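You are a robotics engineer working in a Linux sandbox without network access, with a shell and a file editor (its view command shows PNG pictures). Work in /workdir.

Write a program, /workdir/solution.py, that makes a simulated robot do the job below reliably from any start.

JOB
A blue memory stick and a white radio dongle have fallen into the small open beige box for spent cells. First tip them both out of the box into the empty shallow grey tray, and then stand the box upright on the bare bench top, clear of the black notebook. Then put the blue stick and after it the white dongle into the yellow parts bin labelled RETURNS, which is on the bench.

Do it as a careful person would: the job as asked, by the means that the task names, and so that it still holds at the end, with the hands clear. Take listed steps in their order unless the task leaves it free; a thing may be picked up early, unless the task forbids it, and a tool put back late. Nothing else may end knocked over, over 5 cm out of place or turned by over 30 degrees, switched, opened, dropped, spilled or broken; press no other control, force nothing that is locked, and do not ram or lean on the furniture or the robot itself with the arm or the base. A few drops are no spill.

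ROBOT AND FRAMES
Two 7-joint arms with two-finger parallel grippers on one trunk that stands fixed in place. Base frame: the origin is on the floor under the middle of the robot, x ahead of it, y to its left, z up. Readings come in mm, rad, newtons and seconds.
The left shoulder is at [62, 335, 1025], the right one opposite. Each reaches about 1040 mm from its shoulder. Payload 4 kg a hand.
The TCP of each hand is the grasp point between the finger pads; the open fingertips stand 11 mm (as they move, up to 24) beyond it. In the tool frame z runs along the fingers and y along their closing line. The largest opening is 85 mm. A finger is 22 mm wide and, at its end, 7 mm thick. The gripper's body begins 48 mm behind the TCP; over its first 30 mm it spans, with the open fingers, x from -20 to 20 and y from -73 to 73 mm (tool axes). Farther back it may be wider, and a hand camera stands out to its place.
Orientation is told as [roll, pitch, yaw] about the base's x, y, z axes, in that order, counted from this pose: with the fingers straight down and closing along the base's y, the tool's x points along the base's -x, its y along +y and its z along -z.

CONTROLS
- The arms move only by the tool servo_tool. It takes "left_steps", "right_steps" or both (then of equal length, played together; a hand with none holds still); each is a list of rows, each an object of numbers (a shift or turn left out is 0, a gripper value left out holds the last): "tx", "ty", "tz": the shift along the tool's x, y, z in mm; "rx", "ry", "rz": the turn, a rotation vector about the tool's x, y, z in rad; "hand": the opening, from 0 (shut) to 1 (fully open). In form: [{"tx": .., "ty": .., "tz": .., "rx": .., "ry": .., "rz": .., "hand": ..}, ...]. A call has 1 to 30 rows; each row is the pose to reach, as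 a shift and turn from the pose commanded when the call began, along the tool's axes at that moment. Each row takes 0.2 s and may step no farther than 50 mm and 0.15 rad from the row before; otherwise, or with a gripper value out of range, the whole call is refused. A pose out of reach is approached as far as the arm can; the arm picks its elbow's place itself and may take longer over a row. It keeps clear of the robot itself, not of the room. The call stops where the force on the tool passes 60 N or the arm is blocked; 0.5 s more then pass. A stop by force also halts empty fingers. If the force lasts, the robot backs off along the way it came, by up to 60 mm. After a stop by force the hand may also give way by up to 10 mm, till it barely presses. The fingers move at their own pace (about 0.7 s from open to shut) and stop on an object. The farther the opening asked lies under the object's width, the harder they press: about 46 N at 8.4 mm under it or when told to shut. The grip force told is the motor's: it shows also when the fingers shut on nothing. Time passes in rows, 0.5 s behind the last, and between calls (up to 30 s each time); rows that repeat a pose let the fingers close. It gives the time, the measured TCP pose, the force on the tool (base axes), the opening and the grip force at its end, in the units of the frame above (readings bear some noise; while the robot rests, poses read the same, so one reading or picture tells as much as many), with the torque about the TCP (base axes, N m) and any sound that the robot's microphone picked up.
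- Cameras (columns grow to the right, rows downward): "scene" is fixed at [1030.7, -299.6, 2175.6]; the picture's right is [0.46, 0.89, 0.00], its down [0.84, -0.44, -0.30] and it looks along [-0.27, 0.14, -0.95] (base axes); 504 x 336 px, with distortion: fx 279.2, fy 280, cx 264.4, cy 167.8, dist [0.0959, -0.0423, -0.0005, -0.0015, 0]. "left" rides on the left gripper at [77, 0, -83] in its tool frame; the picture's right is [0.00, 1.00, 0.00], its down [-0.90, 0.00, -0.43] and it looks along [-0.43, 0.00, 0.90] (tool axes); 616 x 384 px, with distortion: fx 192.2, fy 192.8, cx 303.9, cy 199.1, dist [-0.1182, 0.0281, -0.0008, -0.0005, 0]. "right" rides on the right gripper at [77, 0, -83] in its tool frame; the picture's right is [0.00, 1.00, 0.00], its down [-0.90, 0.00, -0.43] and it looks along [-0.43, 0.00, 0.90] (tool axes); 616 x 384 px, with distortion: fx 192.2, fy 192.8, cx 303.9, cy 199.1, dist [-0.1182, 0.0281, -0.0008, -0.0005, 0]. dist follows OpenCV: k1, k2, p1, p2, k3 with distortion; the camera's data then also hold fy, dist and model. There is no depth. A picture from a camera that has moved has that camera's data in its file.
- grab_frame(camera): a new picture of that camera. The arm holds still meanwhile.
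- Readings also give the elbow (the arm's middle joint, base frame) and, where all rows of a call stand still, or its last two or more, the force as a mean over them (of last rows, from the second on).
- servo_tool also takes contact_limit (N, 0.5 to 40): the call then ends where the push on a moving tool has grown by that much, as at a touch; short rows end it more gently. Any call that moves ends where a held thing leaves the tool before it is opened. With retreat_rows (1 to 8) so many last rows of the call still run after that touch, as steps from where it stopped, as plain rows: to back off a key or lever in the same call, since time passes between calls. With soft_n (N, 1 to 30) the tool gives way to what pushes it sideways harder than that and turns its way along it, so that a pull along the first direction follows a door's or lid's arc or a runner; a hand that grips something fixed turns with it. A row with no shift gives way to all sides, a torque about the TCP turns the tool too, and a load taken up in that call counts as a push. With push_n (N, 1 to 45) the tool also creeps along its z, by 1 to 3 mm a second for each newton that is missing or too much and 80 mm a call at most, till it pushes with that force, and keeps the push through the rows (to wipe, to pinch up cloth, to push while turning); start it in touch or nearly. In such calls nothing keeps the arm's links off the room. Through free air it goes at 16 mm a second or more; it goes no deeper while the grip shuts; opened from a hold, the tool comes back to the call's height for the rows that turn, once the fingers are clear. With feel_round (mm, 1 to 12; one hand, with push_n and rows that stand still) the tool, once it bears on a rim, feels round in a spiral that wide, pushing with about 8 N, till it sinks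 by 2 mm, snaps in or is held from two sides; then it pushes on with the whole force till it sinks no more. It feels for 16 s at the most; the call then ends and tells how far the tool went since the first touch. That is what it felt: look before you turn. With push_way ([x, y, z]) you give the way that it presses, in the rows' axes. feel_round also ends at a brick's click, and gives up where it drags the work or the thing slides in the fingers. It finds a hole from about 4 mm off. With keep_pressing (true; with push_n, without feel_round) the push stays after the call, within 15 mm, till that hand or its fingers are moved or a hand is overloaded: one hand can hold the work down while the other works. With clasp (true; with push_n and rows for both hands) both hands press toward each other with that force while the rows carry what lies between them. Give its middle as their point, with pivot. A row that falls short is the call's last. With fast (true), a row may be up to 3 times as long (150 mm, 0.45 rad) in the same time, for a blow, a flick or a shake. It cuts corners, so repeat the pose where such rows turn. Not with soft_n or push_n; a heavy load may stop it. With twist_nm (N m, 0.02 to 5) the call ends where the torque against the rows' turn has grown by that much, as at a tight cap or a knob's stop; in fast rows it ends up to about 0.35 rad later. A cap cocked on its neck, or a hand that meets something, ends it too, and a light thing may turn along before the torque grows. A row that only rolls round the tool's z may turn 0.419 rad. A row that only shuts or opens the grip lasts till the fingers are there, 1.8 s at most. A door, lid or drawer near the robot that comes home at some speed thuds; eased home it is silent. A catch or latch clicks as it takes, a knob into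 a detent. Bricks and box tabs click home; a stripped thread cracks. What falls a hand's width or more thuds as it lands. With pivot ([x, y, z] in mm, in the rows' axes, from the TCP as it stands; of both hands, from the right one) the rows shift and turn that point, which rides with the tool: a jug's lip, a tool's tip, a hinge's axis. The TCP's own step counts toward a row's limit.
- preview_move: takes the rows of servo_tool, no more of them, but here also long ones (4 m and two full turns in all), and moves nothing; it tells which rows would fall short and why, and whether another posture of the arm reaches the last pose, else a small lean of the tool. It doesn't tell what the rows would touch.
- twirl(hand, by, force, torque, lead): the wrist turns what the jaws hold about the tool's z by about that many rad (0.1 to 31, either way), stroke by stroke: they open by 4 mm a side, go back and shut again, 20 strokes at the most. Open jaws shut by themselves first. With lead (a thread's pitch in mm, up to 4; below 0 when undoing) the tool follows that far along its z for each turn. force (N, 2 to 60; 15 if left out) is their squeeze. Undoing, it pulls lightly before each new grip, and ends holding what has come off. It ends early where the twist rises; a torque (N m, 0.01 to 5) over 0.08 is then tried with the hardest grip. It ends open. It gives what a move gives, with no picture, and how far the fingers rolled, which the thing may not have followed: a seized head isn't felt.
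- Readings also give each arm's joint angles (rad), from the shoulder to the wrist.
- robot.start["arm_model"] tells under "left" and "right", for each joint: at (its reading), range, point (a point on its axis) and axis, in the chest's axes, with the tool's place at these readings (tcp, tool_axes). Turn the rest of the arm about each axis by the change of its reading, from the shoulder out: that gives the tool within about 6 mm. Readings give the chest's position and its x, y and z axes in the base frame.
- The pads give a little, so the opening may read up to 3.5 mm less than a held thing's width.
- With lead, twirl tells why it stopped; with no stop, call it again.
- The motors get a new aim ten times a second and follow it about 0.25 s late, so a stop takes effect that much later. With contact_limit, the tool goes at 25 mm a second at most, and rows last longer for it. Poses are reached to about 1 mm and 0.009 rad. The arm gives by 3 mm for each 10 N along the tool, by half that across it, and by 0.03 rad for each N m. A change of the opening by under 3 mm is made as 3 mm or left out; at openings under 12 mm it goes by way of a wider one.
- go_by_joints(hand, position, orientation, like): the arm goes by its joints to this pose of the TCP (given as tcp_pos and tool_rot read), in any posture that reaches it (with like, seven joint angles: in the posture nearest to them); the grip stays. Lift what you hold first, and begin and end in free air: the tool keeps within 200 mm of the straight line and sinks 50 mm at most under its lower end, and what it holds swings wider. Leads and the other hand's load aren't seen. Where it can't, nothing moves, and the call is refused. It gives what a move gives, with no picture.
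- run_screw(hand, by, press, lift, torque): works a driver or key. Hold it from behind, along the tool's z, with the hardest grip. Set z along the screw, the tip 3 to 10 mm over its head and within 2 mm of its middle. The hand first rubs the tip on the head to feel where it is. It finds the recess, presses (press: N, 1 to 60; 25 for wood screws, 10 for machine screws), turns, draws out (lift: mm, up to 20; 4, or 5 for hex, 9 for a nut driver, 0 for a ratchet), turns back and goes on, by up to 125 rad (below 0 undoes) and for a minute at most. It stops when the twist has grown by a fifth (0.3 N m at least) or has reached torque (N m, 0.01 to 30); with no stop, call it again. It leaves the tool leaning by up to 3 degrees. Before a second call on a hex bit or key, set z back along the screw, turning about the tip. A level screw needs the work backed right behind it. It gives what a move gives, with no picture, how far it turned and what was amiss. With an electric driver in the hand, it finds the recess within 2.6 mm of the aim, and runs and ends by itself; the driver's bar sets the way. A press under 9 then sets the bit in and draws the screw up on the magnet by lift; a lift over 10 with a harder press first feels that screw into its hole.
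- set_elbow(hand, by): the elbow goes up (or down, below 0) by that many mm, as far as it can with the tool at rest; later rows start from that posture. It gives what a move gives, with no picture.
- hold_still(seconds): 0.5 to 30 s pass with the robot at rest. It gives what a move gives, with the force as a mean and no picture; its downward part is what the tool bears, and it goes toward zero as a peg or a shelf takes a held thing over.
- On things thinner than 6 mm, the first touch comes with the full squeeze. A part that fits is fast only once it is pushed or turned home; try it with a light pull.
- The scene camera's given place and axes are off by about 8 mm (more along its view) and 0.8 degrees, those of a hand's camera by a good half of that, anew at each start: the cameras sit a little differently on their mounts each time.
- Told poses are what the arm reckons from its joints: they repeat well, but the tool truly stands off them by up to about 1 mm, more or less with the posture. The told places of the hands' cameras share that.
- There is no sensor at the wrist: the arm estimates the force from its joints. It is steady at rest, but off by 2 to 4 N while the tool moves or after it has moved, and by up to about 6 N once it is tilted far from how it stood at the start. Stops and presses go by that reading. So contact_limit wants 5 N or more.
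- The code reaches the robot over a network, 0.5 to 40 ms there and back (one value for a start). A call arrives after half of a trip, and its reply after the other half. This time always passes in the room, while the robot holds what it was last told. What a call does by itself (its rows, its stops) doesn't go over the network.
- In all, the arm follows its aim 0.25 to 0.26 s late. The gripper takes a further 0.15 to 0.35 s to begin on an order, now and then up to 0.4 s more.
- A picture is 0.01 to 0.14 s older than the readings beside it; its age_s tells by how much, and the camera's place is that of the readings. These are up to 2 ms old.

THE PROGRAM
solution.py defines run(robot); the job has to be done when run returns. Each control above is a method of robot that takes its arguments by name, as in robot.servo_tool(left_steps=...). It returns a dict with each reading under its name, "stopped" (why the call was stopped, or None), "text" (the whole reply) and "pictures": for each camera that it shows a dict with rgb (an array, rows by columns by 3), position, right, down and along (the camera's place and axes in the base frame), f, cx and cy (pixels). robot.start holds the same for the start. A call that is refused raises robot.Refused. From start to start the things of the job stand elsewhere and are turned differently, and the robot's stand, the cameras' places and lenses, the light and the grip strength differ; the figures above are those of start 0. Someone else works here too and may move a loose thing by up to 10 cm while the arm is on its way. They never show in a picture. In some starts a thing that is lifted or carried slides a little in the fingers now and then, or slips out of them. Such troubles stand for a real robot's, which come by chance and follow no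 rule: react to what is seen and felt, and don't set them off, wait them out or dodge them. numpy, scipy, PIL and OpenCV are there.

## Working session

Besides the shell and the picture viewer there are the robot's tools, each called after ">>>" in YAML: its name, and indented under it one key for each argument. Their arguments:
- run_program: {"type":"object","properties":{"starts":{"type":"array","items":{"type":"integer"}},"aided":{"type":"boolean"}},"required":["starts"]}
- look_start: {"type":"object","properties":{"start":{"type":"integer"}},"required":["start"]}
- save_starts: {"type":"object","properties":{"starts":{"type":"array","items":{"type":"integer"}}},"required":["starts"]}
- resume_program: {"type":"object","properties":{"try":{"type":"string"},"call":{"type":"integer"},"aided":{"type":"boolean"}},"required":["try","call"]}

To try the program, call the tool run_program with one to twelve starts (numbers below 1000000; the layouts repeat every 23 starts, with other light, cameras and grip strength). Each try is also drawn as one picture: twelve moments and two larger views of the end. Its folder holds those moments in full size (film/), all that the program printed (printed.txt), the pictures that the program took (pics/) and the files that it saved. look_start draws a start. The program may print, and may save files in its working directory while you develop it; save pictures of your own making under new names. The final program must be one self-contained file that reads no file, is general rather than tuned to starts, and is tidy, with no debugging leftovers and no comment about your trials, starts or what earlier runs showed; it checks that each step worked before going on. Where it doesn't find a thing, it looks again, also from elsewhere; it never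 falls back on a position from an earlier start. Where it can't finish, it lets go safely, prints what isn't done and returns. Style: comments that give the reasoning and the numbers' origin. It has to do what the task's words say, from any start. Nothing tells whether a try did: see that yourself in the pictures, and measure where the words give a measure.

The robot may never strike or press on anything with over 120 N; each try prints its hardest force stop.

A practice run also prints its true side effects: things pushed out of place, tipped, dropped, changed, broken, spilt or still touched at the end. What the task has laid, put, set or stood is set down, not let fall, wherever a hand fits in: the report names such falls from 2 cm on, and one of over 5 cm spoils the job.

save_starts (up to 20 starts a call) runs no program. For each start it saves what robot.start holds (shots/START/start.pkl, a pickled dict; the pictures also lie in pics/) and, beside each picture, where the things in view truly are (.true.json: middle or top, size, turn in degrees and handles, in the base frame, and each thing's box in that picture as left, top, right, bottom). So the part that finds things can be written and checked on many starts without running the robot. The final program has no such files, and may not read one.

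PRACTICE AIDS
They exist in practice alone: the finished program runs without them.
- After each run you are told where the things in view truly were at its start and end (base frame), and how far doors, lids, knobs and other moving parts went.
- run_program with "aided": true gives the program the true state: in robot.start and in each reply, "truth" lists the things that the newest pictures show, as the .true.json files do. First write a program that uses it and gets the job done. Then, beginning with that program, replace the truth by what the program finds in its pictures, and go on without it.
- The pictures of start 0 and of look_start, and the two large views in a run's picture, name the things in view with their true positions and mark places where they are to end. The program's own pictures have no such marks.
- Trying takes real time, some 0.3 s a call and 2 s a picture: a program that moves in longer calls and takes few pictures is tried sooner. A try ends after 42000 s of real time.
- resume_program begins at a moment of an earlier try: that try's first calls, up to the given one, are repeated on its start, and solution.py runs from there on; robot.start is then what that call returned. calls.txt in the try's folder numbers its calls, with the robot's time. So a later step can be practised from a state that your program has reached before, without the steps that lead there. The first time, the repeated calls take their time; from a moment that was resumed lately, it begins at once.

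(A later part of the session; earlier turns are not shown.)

```bash
cd /workdir && cat src/a_base.py src/c_motion.py src/d_plan.py
```

```text
"""Tips a memory stick and a dongle out of a box into a tray, stands the box on the bare bench,
and puts first the stick and then the dongle into the yellow parts bin.

The hands' cameras do all the seeing. Each is calibrated against its own gripper, and the things
are found by fitting their known shapes to several views at once. Every move is checked against a
model of the hand and of what stands on the bench, and things are set down by touch.
"""
import contextlib
import copy
import itertools

import cv2
import numpy as np
from scipy import fft, ndimage, optimize
from scipy.spatial.transform import Rotation

# ---------------------------------------------------------------------------------------------
# The things, in mm. A thing's frame lies in the middle of its foot (stick and dongle: in the
# middle of the plastic body), with x along its length and z up.
# ---------------------------------------------------------------------------------------------
BOX = np.array([90.0, 70.0, 60.0])
TRAY = np.array([120.0, 90.0, 14.0])
BIN = np.array([235.0, 150.0, 125.0])
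NOTEBOOK = np.array([210.0, 155.0, 13.0])
BODY = {"stick": np.array([40.0, 18.0, 8.0]), "dongle": np.array([38.0, 19.0, 9.0])}
PLUG = {"stick": np.array([12.0, 12.0, 4.5]), "dongle": np.array([7.0, 12.0, 4.5])}     # at +x
TRAY_FLOOR, TRAY_WALL = 4.0, 2.5            # thicknesses
BIN_FLOOR, BIN_WALL = 4.0, 8.0              # the wall is reckoned with its ribs
BIN_FRONT = 68.0                            # height of the low, labelled end (at -x)
BIN_LEDGE = 16.0                            # the hanging ledge on the high end reaches in so far

# ---------------------------------------------------------------------------------------------
# The robot
# ---------------------------------------------------------------------------------------------
SIDE = {"left": 1.0, "right": -1.0}
SHOULDER = {hand: np.array([62.0, 335.0 * side, 1025.0]) for hand, side in SIDE.items()}
WRIST_BACK = 310.0      # from the TCP back to the wrist's bending joint (arm_model)
UPPER_ARM, FOREARM = 421.0, 314.0           # on from there to the shoulder (arm_model)
ARM_REACH = 265.0, 722.0                    # the wrist's distance: elbow nearly shut, straight
FULL_OPEN = 85.0
FINGER = np.array([22.0, 7.5])              # a fingertip's width and thickness


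# ---------------------------------------------------------------------------------------------
# Poses are 4 x 4 matrices; angles are in degrees.
# ---------------------------------------------------------------------------------------------
def frame(position=(0, 0, 0), axes=np.eye(3)):
    pose = np.eye(4)
    pose[:3, :3], pose[:3, 3] = axes, position
    return pose


def shift(x=0.0, y=0.0, z=0.0):
    return frame((x, y, z))


def turn(axis, degrees):
    return frame(axes=Rotation.from_euler(axis, degrees, degrees=True).as_matrix())


def nudge(six):
    """The pose of a shift (mm) and a rotation vector (rad)."""
    return frame(six[:3], cv2.Rodrigues(np.asarray(six[3:], float))[0])


def six_of(pose):
    return np.r_[pose[:3, 3], Rotation.from_matrix(pose[:3, :3]).as_rotvec()]


def inverse(pose):
    return frame(-pose[:3, :3].T @ pose[:3, 3], pose[:3, :3].T)


def apply(pose, points):
    return np.asarray(points, float) @ pose[:3, :3].T + pose[:3, 3]


def level(x, y, z, yaw=0.0):
    return shift(x, y, z) @ turn("z", yaw)


def yaw_of(pose):
    return np.degrees(np.arctan2(pose[1, 0], pose[0, 0]))


def apart(a, b):
    """Distance (mm) and angle (degrees) between two poses."""
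    six = six_of(inverse(a) @ b)
    return np.linalg.norm(six[:3]), np.degrees(np.linalg.norm(six[3:]))


def wrap(degrees, period=360.0):
    return (degrees + period / 2) % period - period / 2


DOWN = frame(axes=np.diag([-1.0, 1.0, -1.0]))       # the tool with its fingers straight down


def tool(position, yaw, pitch=0.0):
    """A tool pose. With a pitch above 0 the fingers swing under the camera, which rises."""
    return level(*position, yaw) @ turn("y", pitch) @ DOWN


def corners(size, middle=(0, 0, 0)):
    signs = np.array([[x, y, z] for x in (-1, 1) for y in (-1, 1) for z in (-1, 1)])
    return signs * np.asarray(size) / 2 + middle


def skin(size, middle=(0, 0, 0), gap=8.0):
    """Points all over the faces of a block."""
    axes = [np.linspace(-s / 2, s / 2, int(np.ceil(s / gap)) + 1) for s in size]
    points = np.stack(np.meshgrid(*axes), -1).reshape(-1, 3)
    return points[(np.abs(points) >= np.asarray(size) / 2 - 1e-6).any(1)] + middle


class Trouble(Exception):
    """A step can't be done; the text tells why."""


class Setback(Trouble):
    """One try at a step has failed, and another may begin with a fresh look."""


# ---------------------------------------------------------------------------------------------
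# Room for the hand
# ---------------------------------------------------------------------------------------------
def tip_length(opening):
    """How far the fingertips stand beyond the TCP: they swing on 57 mm links, from 11 mm when
    open to 24 mm when nearly shut."""
    return min(24.3, np.sqrt(57.15 ** 2 - (opening / 2 - 4.9) ** 2) - 32.0)


def hand_points(opening):
    """Points on the outside of hand and wrist in the tool frame, measured from side views."""
    tip, half = tip_length(opening), opening / 2
    parts = []
    for side in (-1, 1):
        parts.append(skin((*FINGER, 37), (0, side * (half + FINGER[1] / 2), tip - 18.5)))
        # The outer link runs from the finger's root out to the knuckle.
        root, knuckle = (half + 24, tip - 44), (63 + 0.125 * opening, -72)
        for y, z in np.linspace(root, knuckle, 9):
            parts.append([[x, side * y, z] for x in (-14, 0, 14)])
        parts.append([[x, side * y, -82] for x in (-14, 14) for y in (45, 58)])
    parts.append(skin((40, 76, 52), (0, 0, -74), 19))                    # palm
    parts.append(skin((22, 30, 40), (-45, 0, -101)))                     # block facing the camera
    parts.append(apply(shift(80, 0, -98) @ turn("y", -25), skin((27, 28, 27), gap=7)))  # camera
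    parts.append(skin((45, 92, 28), (63, 0, -162), 16))                  # housing on the wrist
    angles = np.radians(np.arange(0, 360, 30))
    for back, radius in [(b, 39) for b in range(100, 240, 20)] + [(b, 55) for b in (260, 310, 350)]:
        parts.append(np.c_[radius * np.cos(angles), radius * np.sin(angles), np.full(12, -back)])
    return np.vstack(parts)


def block(pose, size, foot=(0, 0, 0)):
    """An obstacle: a block that stands at `foot` in the frame `pose`."""
    return inverse(pose @ shift(*foot) @ shift(z=size[2] / 2)), np.asarray(size) / 2


def walls(pose, size, thickness):
    length, width, height = size
    x, y = (length - thickness) / 2, (width - thickness) / 2
    return ([block(pose, (length, thickness, height), (0, s * y, 0)) for s in (-1, 1)]
            + [block(pose, (thickness, width, height), (s * x, 0, 0)) for s in (-1, 1)])


def bin_walls(pose):
    return walls(pose, BIN, BIN_WALL)[:2] + [
        block(pose, (BIN_WALL, BIN[1], BIN_FRONT), ((BIN_WALL - BIN[0]) / 2, 0, 0)),
        block(pose, (BIN_LEDGE, BIN[1], BIN[2]), ((BIN[0] - BIN_LEDGE) / 2, 0, 0))]


def gaps(points, blocks):
    """Each point's distance from the nearest block, below 0 inside one."""
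    nearest = np.full(np.shape(points)[:-1], np.inf)
    for into, half in blocks:
        beyond = np.abs(apply(into, points)) - half
        outside = np.linalg.norm(np.maximum(beyond, 0), axis=-1)
        nearest = np.minimum(nearest, outside + np.minimum(beyond.max(-1), 0))
    return nearest


def clearances(poses, points, blocks):
    """For each pose, the least gap between the points that ride on it and the blocks."""
    poses = np.asarray(poses)
    placed = points @ poses[:, :3, :3].transpose(0, 2, 1) + poses[:, None, :3, 3]
    return gaps(placed, blocks).min(1)


# ---------------------------------------------------------------------------------------------
# Moving the arms
# ---------------------------------------------------------------------------------------------
ROW_MM, ROW_DEGREES = 35.0, 7.0     # a row may step 50 mm and 8.6 degrees
CALL_ROWS = 30


def swing_and_yaw(pose):
    """Splits a tool's orientation into a yaw and, after it, a lean (rotation vector)."""
    fingers = pose[:3, 2]
    axis = np.cross([0, 0, -1.0], fingers)
    sine = np.linalg.norm(axis)
    swing = axis * np.arctan2(sine, -fingers[2]) / max(sine, 1e-9)
    return swing, yaw_of(nudge(np.r_[0, 0, 0, -swing]) @ pose @ DOWN)


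def wrist_offset(hand, pose):
    return pose[:3, 3] - WRIST_BACK * pose[:3, 2] - SHOULDER[hand]


def within_reach(hand, pose, slack=0.0):
    """The pose, moved level toward the shoulder or away from it as far as the arm demands."""
    offset = wrist_offset(hand, pose)
    radius = np.hypot(*offset[:2])
    limits = np.add(ARM_REACH, [slack, -slack])
    nearest, farthest = np.sqrt(np.maximum(limits ** 2 - offset[2] ** 2, 0))
    return shift(*(offset[:2] * (np.clip(radius, nearest, farthest) / radius - 1))) @ pose


def posture(hand, pose):
    """The joint angles (rad) that give this pose with the elbow at its highest."""
    offset = wrist_offset(hand, pose)
    heading = np.arctan2(offset[1], offset[0])
    cosine = (offset @ offset - UPPER_ARM ** 2 - FOREARM ** 2) / (2 * UPPER_ARM * FOREARM)
    bend = np.arccos(np.clip(cosine, -1, 1))
    lean = (np.arctan2(np.hypot(*offset[:2]), offset[2])
            - np.arctan2(FOREARM * np.sin(bend), UPPER_ARM + FOREARM * np.cos(bend)))
    wrist = Rotation.from_euler("ZY", [heading, lean + bend]).as_matrix().T @ pose[:3, :3]
    twist, roll = np.arctan2(wrist[1, 2], wrist[0, 2]), np.arctan2(-wrist[2, 1], wrist[2, 0])
    side = SIDE[hand]
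    return np.array([-side * heading, lean, 0, bend, side * twist,
                     np.arccos(np.clip(wrist[2, 2], -1, 1)), side * roll])


def leeway(hand, poses):
    """How far (rad) the joints stay from their ends (arm_model) on a way through these poses.
    A straight elbow or wrist counts as an end, too: there the arm may fold the other way."""
    angles = np.abs(np.unwrap([posture(hand, pose) for pose in poses], axis=0))
    return min(3.05 - angles[:, [4, 6]].max(), 2.04 - angles[:, 5].max(),
               2.53 - angles[:, 3].max(), angles[:, [3, 5]].min() - 0.2)


def line(start, end, step=ROW_MM, angle=ROW_DEGREES):
    """Rows from start (left out) to end: straight, and turning the short way."""
    six = six_of(inverse(start) @ end)
    distance, degrees = apart(start, end)
    count = int(np.ceil(max(distance / step, degrees / angle, 1e-6)))
    return [start @ nudge(six * k / count) for k in range(1, count + 1)]


def chain(poses, step=ROW_MM, angle=ROW_DEGREES):
    return [row for a, b in zip(poses, poses[1:]) for row in line(a, b, step, angle)]


class Arms:
    """The robot's readings and its moves, in poses of the base frame."""

    def __init__(self, robot):
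        self.robot = robot
        self.readings = robot.start

    def pose(self, hand):
        axes = Rotation.from_euler("xyz", self.readings[hand + "_tool_rot"]).as_matrix()
        return frame(self.readings[hand + "_tcp_pos"], axes) @ DOWN

    def opening(self, hand):
        return float(np.clip(self.readings[hand + "_grip_width"], 0, FULL_OPEN))

    def squeezes(self, hand):
        """Whether the fingers press on something: about 15 N or more if so, under 2 N if not."""
        return self.readings[hand + "_grasp_force"] > 6 and self.opening(hand) > 3

    def _sixes(self, hand, poses):
        """The poses as shifts and turns from the tool's own. The turns run on past half a turn,
        since the robot goes from row to row by their difference."""
        back, sixes = inverse(self.pose(hand)), [np.zeros(6)]
        for pose in poses:
            six = six_of(back @ pose)
            other = six[3:] * (1 - 2 * np.pi / max(np.linalg.norm(six[3:]), 1e-9))
            six[3:] = min(six[3:], other, key=lambda v: np.linalg.norm(v - sixes[-1][3:]))
            sixes.append(six)
        return sixes

    @staticmethod
    def _steps(hand, sixes):
        names = ("tx", "ty", "tz", "rx", "ry", "rz")
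        return {hand + "_steps": [dict(zip(names, map(float, six))) for six in sixes]}

    def can_follow(self, hand, rows):
        """Asks the robot whether every row is in reach. A preview takes long rows, too."""
        sixes = self._sixes(hand, rows)
        picked = np.unique(np.linspace(1, len(rows), CALL_ROWS).round().astype(int))
        try:
            reply = self.robot.preview_move(**self._steps(hand, [sixes[k] for k in picked]))
        except self.robot.Refused:
            return False
        return "fall short" not in reply["text"]

    def follow(self, hand, rows, **options):
        """Runs the rows and one more at rest; gives the reason if the robot stopped early."""
        rows = list(rows) + [rows[-1]]
        while rows:
            sixes, steps, done = self._sixes(hand, rows), [], 0
            for a, b in zip(sixes, sixes[1:]):
                size = max(np.linalg.norm((b - a)[:3]) / 49, np.linalg.norm((b - a)[3:]) / 0.148)
                parts = list(np.linspace(a, b, int(size) + 2)[1:])
                if steps and len(steps) + len(parts) > CALL_ROWS:
                    break
                steps, done = steps + parts, done + 1
            rows = rows[done:]
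            self.readings = self.robot.servo_tool(**self._steps(hand, steps), **options)
            if self.readings["stopped"]:
                return self.readings["stopped"]
        return None

    def straight(self, hand, goal, step=ROW_MM, **options):
        return self.follow(hand, line(self.pose(hand), goal, step), **options)

    def grip(self, hand, opening):
        """Drives the fingers toward an opening (mm) and gives the one that they reach."""
        row = {"hand": float(np.clip(opening / FULL_OPEN, 0, 1))}
        self.readings = self.robot.servo_tool(**{hand + "_steps": [row, row]})
        return self.opening(hand)

    def by_joints(self, hand, goal):
        """Goes to a pose in free air and brings the elbow up, wherever it has drifted."""
        self.readings = self.robot.go_by_joints(
            hand=hand, position=goal[:3, 3].tolist(), like=posture(hand, goal).tolist(),
            orientation=Rotation.from_matrix((goal @ DOWN)[:3, :3]).as_euler("xyz").tolist())

    def wound_yaws(self, hand, pose):
        """The yaws at which the last joint can give this orientation, the likelier first. That
        joint turns 350 degrees; its gap lies where the camera faces the shoulder."""
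        offset = wrist_offset(hand, pose)
        middle = np.degrees(np.arctan2(offset[1], offset[0])) + 180 * SIDE[hand]
        off = wrap(swing_and_yaw(pose)[1] - middle)
        return [middle + off] + ([middle + off - 360 * np.sign(off)] if abs(off) > 120 else [])

    def wound_yaw_now(self, hand):
        pose = self.pose(hand)
        offset = wrist_offset(hand, pose)
        last_joint = np.degrees(self.readings[hand + "_joint angles"][6])
        expected = np.degrees(np.arctan2(offset[1], offset[0])) + SIDE[hand] * (180 - last_joint)
        return expected + wrap(swing_and_yaw(pose)[1] - expected)

    def overwinds(self, hand, rows):
        """Whether the last joint would be turned on past half a turn. The arm might still follow
        by laying its elbow aside, but would then be stuck between the ends of its joints."""
        rolls = [self.readings[hand + "_joint angles"][6], *(posture(hand, row)[6] for row in rows)]
        return abs(np.unwrap(rolls)[-1]) > np.pi

    def ways(self, hand, goal):
        """Ways to the goal, as rows: straight first, then over ever higher cruising levels."""
        start = self.pose(hand)
        (swing0, _), (swing1, _) = swing_and_yaw(start), swing_and_yaw(goal)
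        yaw0 = self.wound_yaw_now(hand)
        for yaw1 in sorted(self.wound_yaws(hand, goal), key=lambda yaw: abs(yaw - yaw0)):
            top = max(start[2, 3], goal[2, 3])
            for height in [None] + [top + rise for rise in (0, 40, 80, 130, 180)]:
                a, b = start[:3, 3].copy(), goal[:3, 3].copy()
                if height is not None:
                    a[2] = b[2] = height
                turning = abs(yaw1 - yaw0) + np.degrees(np.linalg.norm(swing1 - swing0))
                count = int(np.ceil(max(np.linalg.norm(b - a) / ROW_MM, turning / ROW_DEGREES, 1)))
                cruise = []
                for t in np.linspace(0, 1, count + 1):
                    lean = nudge(np.r_[a + t * (b - a), swing0 + t * (swing1 - swing0)])
                    pose = lean @ turn("z", yaw0 + t * (yaw1 - yaw0)) @ DOWN
                    cruise.append(pose if height is None else within_reach(hand, pose))
                marks = [start] + [pose for pose in cruise if min(
                    sum(apart(pose, start)), sum(apart(pose, goal))) > 0.5] + [goal]
                yield chain(marks, ROW_MM + 5, ROW_DEGREES + 0.8)

    def route(self, hand, goal, points, blocks, then=(), margin=15.0):
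        """The first way to the goal that keeps the points off the blocks and that the arm can
        follow, with the rows `then` after it; None if there is none."""
        start = self.pose(hand)
        # Where the way begins or ends near a block, it need only keep that much room.
        ends = [min(margin, *clearances([start, goal], points, [b]) - 2.0) for b in blocks]
        asked = 0
        for rows in self.ways(hand, goal):
            dense = chain([start] + rows, 12.0, 4.0)
            free = all(clearances(dense, points, [b]).min() >= end for b, end in zip(blocks, ends))
            if free and not self.overwinds(hand, dense):
                if self.can_follow(hand, rows + list(then)):
                    return rows
                asked += 1
                if asked == 4:
                    break
        return None


# ---------------------------------------------------------------------------------------------
# Choosing a pinch on the stick or the dongle
# ---------------------------------------------------------------------------------------------
def solid(pose, size):
    """An obstacle: a block round the origin of `pose`."""
    return inverse(pose), np.asarray(size) / 2


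def pinches(name, pose, ground, blocks):
    """Pinches from above as (merit, room, tool pose, opening, width), the best first. `room` is
    the least gap that the fingers keep while they come down and while they shut."""
    size = BODY[name]
    up = int(np.argmax(np.abs(pose[2, :3])))
    found = []
    for across in {0, 1, 2} - {up}:
        along = 3 - up - across
        heading = np.degrees(np.arctan2(pose[1, across], pose[0, across])) - 90
        flat = level(*pose[:3, 3], heading)
        width = np.ptp(apply(inverse(flat) @ pose, corners(size))[:, 1])
        axis = apply(inverse(flat) @ pose, np.eye(3)[along])
        slope = axis[2] / axis[0]
        # A pinch across a slanting axis meets only edges; one from end to end meets the plug.
        flaw = 8 * abs(pose[2, across]) + (1.5 if across == 0 else 0)
        for opening in width + np.array([4.0, 6.0, 9.0, 13.0]):
            reach = (opening - width) / 2 + FINGER[1]
            sweep = np.vstack([skin((FINGER[0], reach, 0), (0, side * (width + reach) / 2, z), 2.4)
                               for side in (-1, 1) for z in (0, 7, 14)])
            for offset in np.arange(-1, 1.01, 0.125) * (size[along] / 2 + 1):
                inward = np.clip(offset, 4 - size[along] / 2, size[along] / 2 - 4)
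                top = pose[2, 3] + slope * inward + size[up] / 2
                for tips in {max(ground + 1.8, top - depth) for depth in (12.0, 7.0, 5.0)}:
                    place = flat @ shift(offset, 0, tips - pose[2, 3])
                    room = min((opening - width) / 2, clearances([place], sweep, blocks)[0])
                    merit = (min(room, 2.0) * 2 + min(room, 5.0) + 0.6 * min(top - tips, 7.0)
                             - 0.008 * offset ** 2 - 0.03 * abs(offset) - flaw)
                    grasp = place @ shift(z=tip_length(width)) @ DOWN
                    found.append((merit, room, grasp, opening, width))
    return sorted(found, key=lambda pinch: -pinch[0])
```

```bash
cd /workdir && cat src/h_place.py
```

```text
# ---------------------------------------------------------------------------------------------
# Moving about the bench and keeping track of the things on it
# ---------------------------------------------------------------------------------------------
SIZES = {"box": BOX, "tray": TRAY, "bin": BIN, "notebook": NOTEBOOK}
FINDERS = {"box": find_box, "tray": find_tray, "bin": find_bin}
CAMERA = np.array([77.0, 0.0, -83.0])       # a hand camera's place in the tool frame
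REST = {hand: tool((420, 620 * side, 1160), 80 * side) for hand, side in SIDE.items()}
RIM_GLOW = 1.0      # the tray's bright rim seems this much higher than it is
TOUCH = 7.0         # N; the force reading is off by up to 4 N while the arm moves
BUMP = 12.0         # N; ends a move that should touch nothing


def outside_of(name):
    """Points all over a thing that a hand may hold; a plug may be at either end of an item."""
    if name == "box":
        return skin(BOX, (0, 0, BOX[2] / 2), 15)
    return skin(BODY[name] + [2 * PLUG[name][0], 0, 0])


class Workplace(Arms):
    """What is known of the bench, and the moves and looks that rest on it."""

    def __init__(self, robot):
        super().__init__(robot)
        self.mounts = {}        # by hand: the camera's pose in the tool frame
        self.bench = 900.0      # height of the bench top; a usual one until it is measured
        self.bare = None        # the map of the bare bench
        self.places = {}        # by name: where a thing was last known to be
        self.loads = {}         # by hand: the held thing's name and its pose in the tool frame

    def bench_top(self):
        return [block(level(600, 0, self.bench - 100), (2000, 3000, 100))]

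    def standing(self, but=()):
        """The things that stand on the bench."""
        but = [*but, *(name for name, _ in self.loads.values())]
        return [block(pose, SIZES[name]) for name, pose in self.places.items()
                if name in SIZES and name not in but]

    def clutter(self):
        """Behind tray and notebook the bench is crowded: with cases and packs of up to 60 mm,
        and from 175 mm farther on with an antenna of 225 mm."""
        edge = 15 + max(apply(self.places[name], corners(SIZES[name]))[:, 0].max()
                        for name in ("tray", "notebook"))
        return [block(level(edge + gap + 300, 0, self.bench), (600, 3000, height))
                for gap, height in ((0, 60), (175, 230))]

    def other_arm(self, hand):
        """The other hand with its load, its wrist and its upper arm, with 20 mm to spare."""
        other, = SIDE.keys() - {hand}
        points, blocks = self.bulk(other), []
        for part in (points[points[:, 2] > -180], points[points[:, 2] <= -180]):
            middle = (part.min(0) + part.max(0)) / 2
            blocks.append(solid(self.pose(other) @ shift(*middle), np.ptp(part, axis=0) + 40))
        bone = self.readings[other + "_elbow"] - SHOULDER[other]
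        axes = Rotation.align_vectors([bone], [[0, 0, 1]])[0].as_matrix()
        return blocks + [block(frame(SHOULDER[other], axes), (150, 150, UPPER_ARM))]

    def obstacles(self, hand):
        return self.bench_top() + self.standing() + self.other_arm(hand)

    def bulk(self, hand):
        """Points on the hand and on what it holds, in the tool frame."""
        points = [hand_points(self.opening(hand))]
        if hand in self.loads:
            name, held = self.loads[hand]
            points.append(apply(held, outside_of(name)))
        return np.vstack(points)

    def holds(self, hand, name):
        return hand in self.loads and self.loads[hand][0] == name

    def nearer(self, name):
        """The hand on this thing's side."""
        return "left" if self.places[name][1, 3] > 0 else "right"

    def lies_in(self, name, container):
        offset = apply(inverse(self.places[container]), self.places[name][:3, 3])
        return bool((np.abs(offset[:2]) < SIZES[container][:2] / 2).all())

    def drive(self, hand, rows, **options):
        """Follows the rows and makes sure of the load. Tells whether a touch ended them."""
        start = self.pose(hand)
        stopped = self.follow(hand, rows, **options) or ""
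        if hand in self.loads and ("left the tool" in stopped or not self.squeezes(hand)):
            # Unless the robot felt it go, it fell before the move began.
            name, held = self.loads.pop(hand)
            fallen = (self.pose(hand) if stopped else start) @ held
            self.places[name] = level(*fallen[:2, 3], self.bench, yaw_of(fallen))
            dbg("slip", name, fallen[:3, 3], np.degrees(np.arccos(fallen[2, 2])), self.opening(hand))  # dev
            raise Setback(f"the {name} slipped out of the fingers")
        if stopped and "contact_limit" not in options:
            raise Setback(f"the {hand} arm was stopped: {stopped}")
        if not stopped and max(apart(self.pose(hand), rows[-1])) > 4:
            raise Setback(f"the {hand} arm fell short of its aim")
        return bool(stopped)

    def slide(self, hand, goal, step=12.0, **options):
        return self.drive(hand, line(self.pose(hand), goal, step), **options)

    def go(self, hand, goal, then=(), avoid=()):
        """Goes to the goal, if there is a free way and the arm can go on through `then`."""
        blocks = self.obstacles(hand) + list(avoid)
        rows = self.route(hand, goal, self.bulk(hand), blocks, chain([goal, *then]))
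        if rows is not None:
            self.drive(hand, rows)
        return rows is not None

    def rise(self, hand):
        """Takes a hand up to where a move by the joints, which may sink by 50 mm, passes over the
        bin. If the other arm bars the way straight up, it slants toward the hand's own side."""
        for aside in (0, 50, 100):
            way = shift(0, SIDE[hand] * aside, self.bench + 240 - self.pose(hand)[2, 3])
            if way[2, 3] > 25:
                self.straight(hand, within_reach(hand, way @ self.pose(hand)))
        if self.pose(hand)[2, 3] < self.bench + BIN[2] + 70:
            raise Trouble(f"the {hand} hand can't rise")

    def rest(self, hand):
        if apart(self.pose(hand), REST[hand])[0] > 5:
            self.rise(hand)
            self.by_joints(hand, REST[hand])

    def unwind(self, hand):
        """Brings an arm whose elbow or wrist has strayed back to its usual posture."""
        strayed = self.readings[hand + "_joint angles"] - posture(hand, self.pose(hand))
        if np.abs(strayed[[2, 5]]).max() > 1:
            self.rise(hand)
            self.by_joints(hand, self.pose(hand))

    def shot(self, hand):
        picture = self.robot.grab_frame(camera=hand)["pictures"][hand]
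        return picture, self.pose(hand), self.opening(hand)

    def view(self, hand, picture, pose, opening):
        view = View(picture, pose @ self.mounts[hand])
        view.hide_hand(pose, opening)
        if hand in self.loads:
            name, held = self.loads[hand]
            view.hide(apply(pose @ held, outside_of(name)), 6)
        return view

    def look(self, hand):
        return self.view(hand, *self.shot(hand))

    def look_down(self, hand, place, height, offsets):
        """Views from `height` above a place on the bench, with the camera set back and aside by
        each of the offsets. Where the hand has no room there, they are taken from higher up."""
        now, points = swing_and_yaw(self.pose(hand))[1], self.bulk(hand)
        turns = sorted(range(-180, 180, 30), key=abs)
        # The held box fills the middle of the picture, so the place has to show above it.
        camera = CAMERA + [22 * self.holds(hand, "box"), 0, 0]
        for rise, turned in itertools.product((0, 35, 70, 120), turns):
            over = level(*place[:2], self.bench + height + rise, now + turned) @ DOWN
            poses = [within_reach(hand, over @ shift(*-camera) @ shift(x, y), 10 + rise / 2)
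                     for x, y in offsets]
            room = clearances(chain([poses[0], *poses]), points, self.obstacles(hand)).min()
            if room > 20 and leeway(hand, poses) > 0.1 and self.go(hand, poses[0], poses[1:]):
                views = [self.look(hand)]
                for pose in poses[1:]:
                    self.slide(hand, pose, ROW_MM)
                    views.append(self.look(hand))
                return views
        raise Setback(f"the {hand} arm finds no way to a place from which to look")

    def locate(self, name, hand):
        """Finds the box, the tray or the bin afresh: round its last place, else from higher up
        and farther round. What is found off to the side gets another look from above. Gives the
        last views."""
        height = SIZES[name][2] + 180
        close = height, [(0.1 * height, -35), (0.1 * height, 35)], 140
        wide = 300, [(90, -130), (90, 130), (-40, 0)], 280
        pose = self.places[name]
        for attempt in range(5):
            height, offsets, half = wide if pose is None else close
            last = self.places[name][:2, 3]
            SPY.tag = name  # dev
            views = self.look_down(hand, last, height, offsets)
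            pose = FINDERS[name](views, self.bench, last, np.array([half, half]))
            check(name, pose)  # dev
            if pose is not None:
                self.places[name] = pose
                if (half == close[2] or attempt > 2) and np.hypot(*(pose[:2, 3] - last)) < 60:
                    return views
        raise Trouble(f"I can't find the {name}")

    def bin_seems_moved(self, views):
        seen, _, area = fit_bin(views, [self.places["bin"]])
        dbg("binfit", area, *apart(seen, self.places["bin"]))  # dev
        return area > 3000 and max(apart(seen, self.places["bin"])) > 6

    def survey(self):
        """Looks over the bench with both hands, and from other places if a thing stays unseen."""
        shots = {hand: [] for hand in SIDE}
        for hand in SIDE:
            self.by_joints(hand, REST[hand])
        for ahead, wider in ((0, 0), (70, 110)):
            for hand, side in SIDE.items():
                # Four yaws show the bench from all sides, and give the calibration four backdrops.
                for x, y, yaw, pitch in ((500, 170, 0, -5), (520, 290, 90, 0),
                                         (470, 200, 180, 10), (500, 50, 255, 0)):
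                    place = (x + ahead, 30 + side * (y + wider), 1130)
                    SPY.tag = "survey"  # dev
                    if self.go(hand, within_reach(hand, tool(place, side * yaw, pitch))):
                        shots[hand].append(self.shot(hand))
                self.rest(hand)
            if all(self.mount_camera(hand, shots[hand]) for hand in SIDE) and self.map_bench(
                    [self.view(hand, *shot) for hand in SIDE for shot in shots[hand]]):
                return
        missing = ", ".join(name for name in SIZES if name not in self.places)
        raise Trouble(f"I can't make out these things: {missing}")

    def mount_camera(self, hand, shots):
        if len(shots) < 3:
            return False
        picture, pose, _ = shots[0]
        axes = Rotation.from_matrix(np.transpose([picture[k] for k in ("right", "down", "along")]))
        told = inverse(pose) @ frame(picture["position"], axes.as_matrix())
        self.mounts[hand], score = calibrate([shot[0] for shot in shots], told)
        dbg("mount", hand, score)  # dev
        return score > 0.3      # about 0.6 when it has found the gripper, 0.15 when not

    def map_bench(self, views):
        """Searches the part of the bench that the arms can work on; tells whether all is there."""
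        middle, half = np.array([520.0, 0.0]), np.array([220.0, 600.0])
        self.bench, self.places = bench_height(views, middle, half - [50, 200]), {}
        for name, find in (("tray", find_tray), ("bin", find_bin), ("box", find_box),
                           ("notebook", find_notebook)):
            pose = find(views, self.bench, middle, half)
            check(name, pose)  # dev
            if pose is None:
                return False
            self.places[name] = pose
            if name == "tray":
                self.bench = pose[2, 3] - RIM_GLOW
            elif name == "box":     # it stands on the notebook or near it
                middle, half = pose[:2, 3], np.array([170.0, 170.0])
        self.bare = bare_bench(views, self.bench, self.places["notebook"])
        return True
```

```bash
cd /workdir && sed -n 1,330p src/i_job.py
```

```text
# ---------------------------------------------------------------------------------------------
# The box: tipping it out and standing it on the bench
# ---------------------------------------------------------------------------------------------
# The box is held by its long walls, high up and toward its back, where the palm clears the rim.
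BOX_GRIP = (-14, 0, 38)

# The course of a pour: the box's tilt, the height of its lowest point over the bench (the tray's
# rim is at 14), and how far its lip stays short of the aim. Between 90 and 128 degrees the items
# slide out; then the box draws back from whatever may still lean on its lip.
POUR = [(75, 45, 24), (90, 20, 34), (108, 18, 36), (128, 18, 36),
        (128, 25, 46), (122, 55, 46), (80, 60, 24)]


def pouring(aim, twist, tilt, height, short):
    """The box's pose in a pour along the x axis of `aim`. Twisted on its own axis, it pours over
    a corner of its rim, which funnels both items to one spot."""
    lip = np.array([BOX[0] / 2 - 3, -np.sign(twist) * (BOX[1] / 2 - 3), BOX[2]])
    tipped = turn("y", tilt) @ turn("z", twist) @ shift(*-lip)
    lowest = apply(tipped, corners(BOX - [4, 4, 0], (0, 0, BOX[2] / 2)))[:, 2].min()
    return aim @ shift(-short, 0, height - lowest) @ tipped


def backed_off(grasp):
    return shift(z=25) @ grasp @ shift(z=-55)


class BoxWork(Workplace):
    """Taking the box, pouring it out and standing it on the bench."""

    def __init__(self, robot):
        super().__init__(robot)
        self.porter = "left"    # the hand that works the box
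        self.aims = []          # those of the pours begun so far
        self.poured = False

    def plan_pours(self, hand, grip):
        """Pours as (cost, aim, twist), the best first: along the tray and at its middle, with
        room for box and hand, with leeway in the joints, and unlike those tried before."""
        tray, plans = self.places["tray"], []
        points = np.vstack([hand_points(BOX[1]), apply(inverse(grip), outside_of("box"))])
        blocks = self.standing(["tray", "box"]) + self.clutter()
        for heading, twist in itertools.product(range(0, 360, 10), (-38, -24, 24, 38)):
            for ahead, aside in ((0, 0), (12, 0), (6, -13), (6, 13)):
                aim = level(*tray[:2, 3], self.bench, heading) @ shift(ahead, aside)
                poses = [pouring(aim, twist, *stage) @ grip for stage in POUR]
                ease = leeway(hand, poses)
                room = clearances(poses[:5], points, blocks).min() if ease > 0 else 0
                if room > 5:
                    cost = (abs(wrap(heading - yaw_of(tray), 180)) / 2 + 38 - abs(twist)
                            + 2 * np.hypot(ahead, aside) + 3 * max(20 - room, 0)
                            + 60 * max(0.25 - ease, 0)
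                            + 30 * sum(apart(aim, tried)[1] < 15 for tried in self.aims))
                    plans.append((cost, aim, twist))
                if room > 20 or ease < -0.1:
                    break
        dbg("plans", hand, len(plans), min([p[0] for p in plans], default=0))  # dev
        return sorted(plans, key=lambda plan: plan[0])

    def porters(self):
        """The hands in the order in which they try for the box: the nearer one first, unless the
        other can pour much better."""
        def cost(hand):
            plans = [(0,)] if self.poured else self.plan_pours(hand, tool(BOX_GRIP, 0, -48))
            return (plans[0][0] if plans else np.inf) + 30 * (hand != self.nearer("box"))
        return sorted(SIDE, key=cost)

    def approach_box(self):
        """Brings a hand in front of the box, and gives the grasp and the box's pose in it. For a
        pour the hand must lean far back, to stay above the bench when the box is tipped."""
        box, blocks = self.places["box"], self.bench_top() + self.standing(["box"])
        pitches = (-35, -20, 0, 20) if self.poured else (-50, -48, -46, -44, -42, -35)
        for hand, pitch, flip in itertools.product(self.porters(), pitches, (0, 180)):
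            grip = tool(BOX_GRIP, 0, pitch)
            grasp = box @ turn("z", flip) @ grip
            before = backed_off(grasp)
            high = within_reach(hand, shift(z=self.bench + 240 - before[2, 3]) @ before)
            if (clearances([before, grasp], hand_points(FULL_OPEN), blocks).min() > 6
                    and leeway(hand, [high, before, grasp]) > 0.02):
                # So near the shoulder a long straight move would wind up the first joint.
                for each in SIDE:
                    self.rest(each)
                self.grip(hand, FULL_OPEN)
                self.by_joints(hand, high)
                if self.go(hand, before, [grasp, shift(z=32) @ grasp]):
                    self.porter = hand
                    dbg("grasp", hand, pitch, flip)  # dev
                    return grasp, inverse(grip)
        raise Setback("no hand finds a way to the box")

    def take_box(self):
        self.locate("box", self.nearer("box"))
        grasp, held = self.approach_box()
        hand, box = self.porter, self.places["box"]
        SPY.tag = "boxpre"  # dev
        # The rim shows at a grazing angle from here, but well enough to tell if it has been moved.
        seen, score = fit_rim([self.look(hand)], BOX, box)
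        dbg("pre", score, apart(seen, box)[0])  # dev
        if score < 0.35 or apart(seen, box)[0] > 9:
            raise Setback("the box is no longer where it was")
        bumped = self.slide(hand, grasp, contact_limit=BUMP)
        if bumped or abs(self.grip(hand, BOX[1] - 9) - BOX[1]) > 4:
            self.release_box()
            raise Setback("the fingers missed the box")
        self.loads[hand] = "box", held
        self.slide(hand, shift(z=32) @ grasp)

    def held_box(self):
        """Looks how the box sits in the fingers by now; gives the tool's pose in its frame."""
        tool_pose, held = self.pose(self.porter), self.loads[self.porter][1]
        SPY.tag = "held"  # dev
        seen, score = fit_back_wall(self.look(self.porter), tool_pose @ held)
        check_held(seen, score, apart(seen, tool_pose @ held))  # dev
        # The fit is good to about 3 mm; less than that is no slide.
        if score > 0.5 and apart(seen, tool_pose @ held)[0] > 3:
            self.loads[self.porter] = "box", inverse(tool_pose) @ seen
        return inverse(self.loads[self.porter][1])

    def release_box(self):
        self.loads.pop(self.porter, None)
        self.grip(self.porter, FULL_OPEN)
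        self.straight(self.porter, backed_off(self.pose(self.porter)), 12)

    def pour(self):
        hand = self.porter
        self.held_box()
        if self.bin_seems_moved(self.locate("tray", hand)):
            self.locate("bin", hand)
        grip = self.held_box()
        for _, aim, twist in self.plan_pours(hand, grip)[:15]:
            poses = [pouring(aim, twist, *stage) @ grip for stage in POUR]
            if self.go(hand, poses[0], poses[1:], self.clutter()):
                break
        else:
            raise Setback(f"the {hand} hand finds no way to pour into the tray")
        self.aims.append(aim)
        dbg("pour", yaw_of(aim) % 360, twist, wrap(yaw_of(aim) - yaw_of(self.places["tray"]), 180), apply(inverse(aim), self.places["tray"][:3, 3])[:2], leeway(hand, poses))  # dev
        for last, stage in zip(POUR, POUR[1:]):
            self.poured = stage[0] > 90 or self.poured
            # While the items slide, the box turns by 1.5 degrees a row: they come out gently.
            grip, angle = self.held_box(), 1.5 if stage[0] > last[0] >= 90 else 4.0
            marks = [pouring(aim, twist, *between) @ grip
                     for between in np.linspace(last, stage, 4)[1:]]
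            self.drive(hand, chain([self.pose(hand), *marks], 6, angle))

    def plan_stands(self, grip):
        """Poses for the box on the bare bench, the best first: with room all round, out of the
        way of the work at tray and bin, easy for the arm, and near."""
        hand, (plane, room) = self.porter, self.bare
        spots, room = plane[::12, ::12].reshape(-1, 3), room[::12, ::12].ravel()
        points, blocks, plans = self.bulk(hand), self.standing() + self.clutter(), []
        room = np.minimum(room, gaps(spots, blocks))
        aside = gaps(spots, self.standing(["notebook"]))
        merits = np.minimum(room, 100) + np.minimum(aside, 200) / 3
        blocks, now = blocks + self.other_arm(hand), self.wound_yaw_now(hand)
        # The box's corners lie 57 mm from its middle.
        for k, yaw in itertools.product(np.flatnonzero(room > 60), range(-90, 91, 15)):
            stand = level(*spots[k, :2], self.bench, yaw)
            poses = [stand @ grip, backed_off(stand @ grip)]
            ease = leeway(hand, poses)
            hand_room = clearances(poses, points, blocks).min() if ease > 0.08 else 0
            if hand_room > 10:
                turning = abs(self.wound_yaws(hand, poses[0])[0] - now)
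                plans.append((merits[k] + min(hand_room, 40) / 2 + 60 * min(ease, 0.3)
                              - 0.05 * turning - 0.03 * apart(stand, self.pose(hand))[0], stand))
        return [stand for _, stand in sorted(plans, key=lambda plan: -plan[0])]

    def lower_box(self, grip, stand):
        """Where there is room, the box travels upright and low, as one carries any open box."""
        hand, box = self.porter, self.pose(self.porter) @ inverse(grip)
        points, blocks = self.bulk(hand), self.obstacles(hand) + self.clutter()
        for turned in sorted(range(-60, 61, 15), key=abs):
            upright = level(*box[:2, 3], self.bench + 40, yaw_of(stand) + turned) @ grip
            if (box[2, 3] > self.bench + 60 and clearances([upright], points, blocks)[0] > 12
                    and leeway(hand, [upright]) > 0.2 and leeway(hand, [upright, stand @ grip]) > 0
                    and self.go(hand, upright, avoid=self.clutter())):
                dbg("upright", turned, yaw_of(stand))  # dev
                return

    def carry_box_aside(self):
        """Brings the box over a bare part of the bench; gives the pose in which it is to stand."""
        hand, grip = self.porter, self.held_box()
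        stands = self.plan_stands(grip)
        if stands:
            self.lower_box(grip, stands[0])
        for stand in stands[:8]:
            if self.go(hand, shift(z=35) @ stand @ grip, [stand @ grip], self.clutter()):
                dbg("spot", stand[:3, 3], yaw_of(stand), len(stands))  # dev
                return stand
        raise Setback(f"the {hand} hand finds no bare place for the box")

    def stand_box(self):
        if not self.loads:
            self.take_box()
        hand, stand = self.porter, self.carry_box_aside()
        grip = self.held_box()
        # The box is levelled where it hangs, and then lowered until the bench bears it.
        height = (self.pose(hand) @ inverse(grip))[2, 3] - self.bench
        marks = [self.pose(hand)] + [shift(z=z) @ stand @ grip for z in (min(height, 15), -12)]
        touched = self.drive(hand, chain(marks, 2.0, 1.0), contact_limit=TOUCH)
        self.places["box"] = self.pose(hand) @ inverse(grip)
        dbg("down", touched, self.places["box"][2, 3] - self.bench)  # dev
        if not touched:
            raise Setback("the box has not met the bench")
        self.release_box()
        self.rest(hand)
        hand = self.nearer("box")
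        self.locate("box", hand)
        box, notebook = self.places["box"], block(self.places["notebook"], NOTEBOOK)
        foot = apply(box, corners(BOX * [1, 1, 0]))[:, 2] - self.bench
        if np.abs(foot).max() > 6 or clearances([box], outside_of("box"), [notebook]) < 15:
            plane, room = self.bare
            room[np.linalg.norm(plane - stand[:3, 3], axis=-1) < 70] = 0    # not there again
            raise Setback("the box does not stand clear on the bare bench")
        self.rest(hand)


# ---------------------------------------------------------------------------------------------
# The stick and the dongle
# ---------------------------------------------------------------------------------------------
def underside(name, pose):
    """The heights of an item's lowest corner and of the highest one on its lower face."""
    heights = np.sort(apply(pose, corners(BODY[name]))[:, 2])
    return heights[0], heights[3]


class Job(BoxWork):
    """The steps of the job. Each looks before it acts and checks afterwards, so that after a
    setback it can simply begin again."""

    def __init__(self, robot):
        super().__init__(robot)
        self.taken = set()      # the items that have been in the fingers

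    @property
    def picker(self):
        """The hand that works the items."""
        return self.nearer("bin")

    def items_in_tray(self, hand):
        """Four close views from all round show how the items lie, and the tray exactly. With the
        box in the hand they are taken from higher up."""
        height = 195 if hand in self.loads else 140
        for _ in range(3):
            last = self.places["tray"][:2, 3]
            SPY.tag = "items"  # dev
            views = self.look_down(hand, last, height, [(60, 0), (15, 65), (-25, 0), (15, -65)])
            tray = find_tray(views, self.bench, last, np.array([30, 30]))
            check("tray", tray)  # dev
            if tray is not None:
                self.places["tray"], self.bench = tray, tray[2, 3] - RIM_GLOW
                found = find_items(views, tray @ shift(z=TRAY_FLOOR - RIM_GLOW), TRAY[:2] / 2)
                for name in BODY: check(name, found.get(name))  # dev
                return self.with_hidden(found)
            self.locate("tray", hand)
        raise Setback("the tray does not show in the close views")

    def with_hidden(self, found):
        """Where one item shows alone, and well off the tray's floor, the other lies under it."""
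        if len(found) == 1:
            (name, pose), = found.items()
            other, = BODY.keys() - {name}
            floor = self.bench + TRAY_FLOOR
            if underside(name, pose)[1] > floor + 5 and other not in self.taken:
                found[other] = level(*pose[:2, 3], floor + BODY[other][2] / 2, yaw_of(pose))
        return found

    def items_in_bin(self):
        """Both views are taken from over the bin's floor, so that its walls hide none of it."""
        bin_pose = self.places["bin"]
        SPY.tag = "inbin"  # dev
        views = self.look_down(self.picker, bin_pose[:2, 3], 265, [(55, -25), (40, 30)])
        found = find_items(views, bin_pose @ shift(z=BIN_FLOOR), BIN[:2] / 2 - BIN_WALL)
        for name in BODY: check(name, found.get(name))  # dev
        self.places.update(found)
        return found

    def items_on_bench(self, place):
        """Items that have fallen near this place, beside tray and bin."""
        SPY.tag = "stray"  # dev
        views = self.look_down(self.picker, place, 190, [(70, 0), (20, 75), (-30, 0), (20, -75)])
        for view in views:
            view.hide(apply(self.places["bin"], skin(BIN, (0, 0, BIN[2] / 2), 30)), 2)
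        found = find_items(views, level(*place[:2], self.bench), np.array([90, 90]))
        for name in BODY: check(name, found.get(name))  # dev
        return found

    def tip_out(self):
        if not self.poured:
            if not self.loads:
                self.take_box()
            self.pour()
        found = self.items_in_tray(self.porter)
        for name, pose in found.items(): dbg("landed", name, apply(inverse(self.aims[-1]), pose[:3, 3]), wrap(yaw_of(pose) - yaw_of(self.aims[-1]), 180))  # dev
        if len(found) < 2:
            self.poured = False
            raise Setback("stick and dongle are not both in the tray")

    def ground_under(self, name):
        for support, height in (("tray", TRAY_FLOOR), ("notebook", NOTEBOOK[2])):
            if self.lies_in(name, support):
                return self.bench + height
        return self.bench

    def pinch(self, name, others):
        """Picks an item up between the fingertips; tells whether they had room for that. Next to
        a high wall the hand leans away from it."""
        hand, item = self.picker, self.places[name]
        blocks = walls(self.places["tray"] @ shift(z=-RIM_GLOW), TRAY, TRAY_WALL)
        blocks += [solid(self.places[other], BODY[other]) for other in others]
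        around = self.standing(["tray", "notebook"])
        options = [option for option in pinches(name, item, self.ground_under(name), blocks)
                   if option[1] > 0][:40]
        for lean, option in itertools.product((0, 15, -15, 30, -30), options):
            merit, room, pinch, opening, width = option
            tips = shift(z=tip_length(width))
            leaning = (shift(z=FINGER[0] / 2 * np.sin(np.radians(abs(lean))))
                       @ pinch @ tips @ turn("y", lean) @ inverse(tips))
            now = self.pose(hand)
            both = leaning, leaning @ turn("z", 180)
            for grasp in sorted(both, key=lambda pose: apart(pose, now)[1]):
                above = shift(z=35) @ grasp
                if (clearances([above, grasp], hand_points(opening), around).min() > 6
                        and leeway(hand, [above, grasp]) > 0.03):
                    self.grip(hand, opening)
                    if self.go(hand, above, [grasp]):
                        dbg("pinch", name, lean, merit, room, opening, width)  # dev
                        self.close_on(name, grasp, opening, width)
                        return True
```

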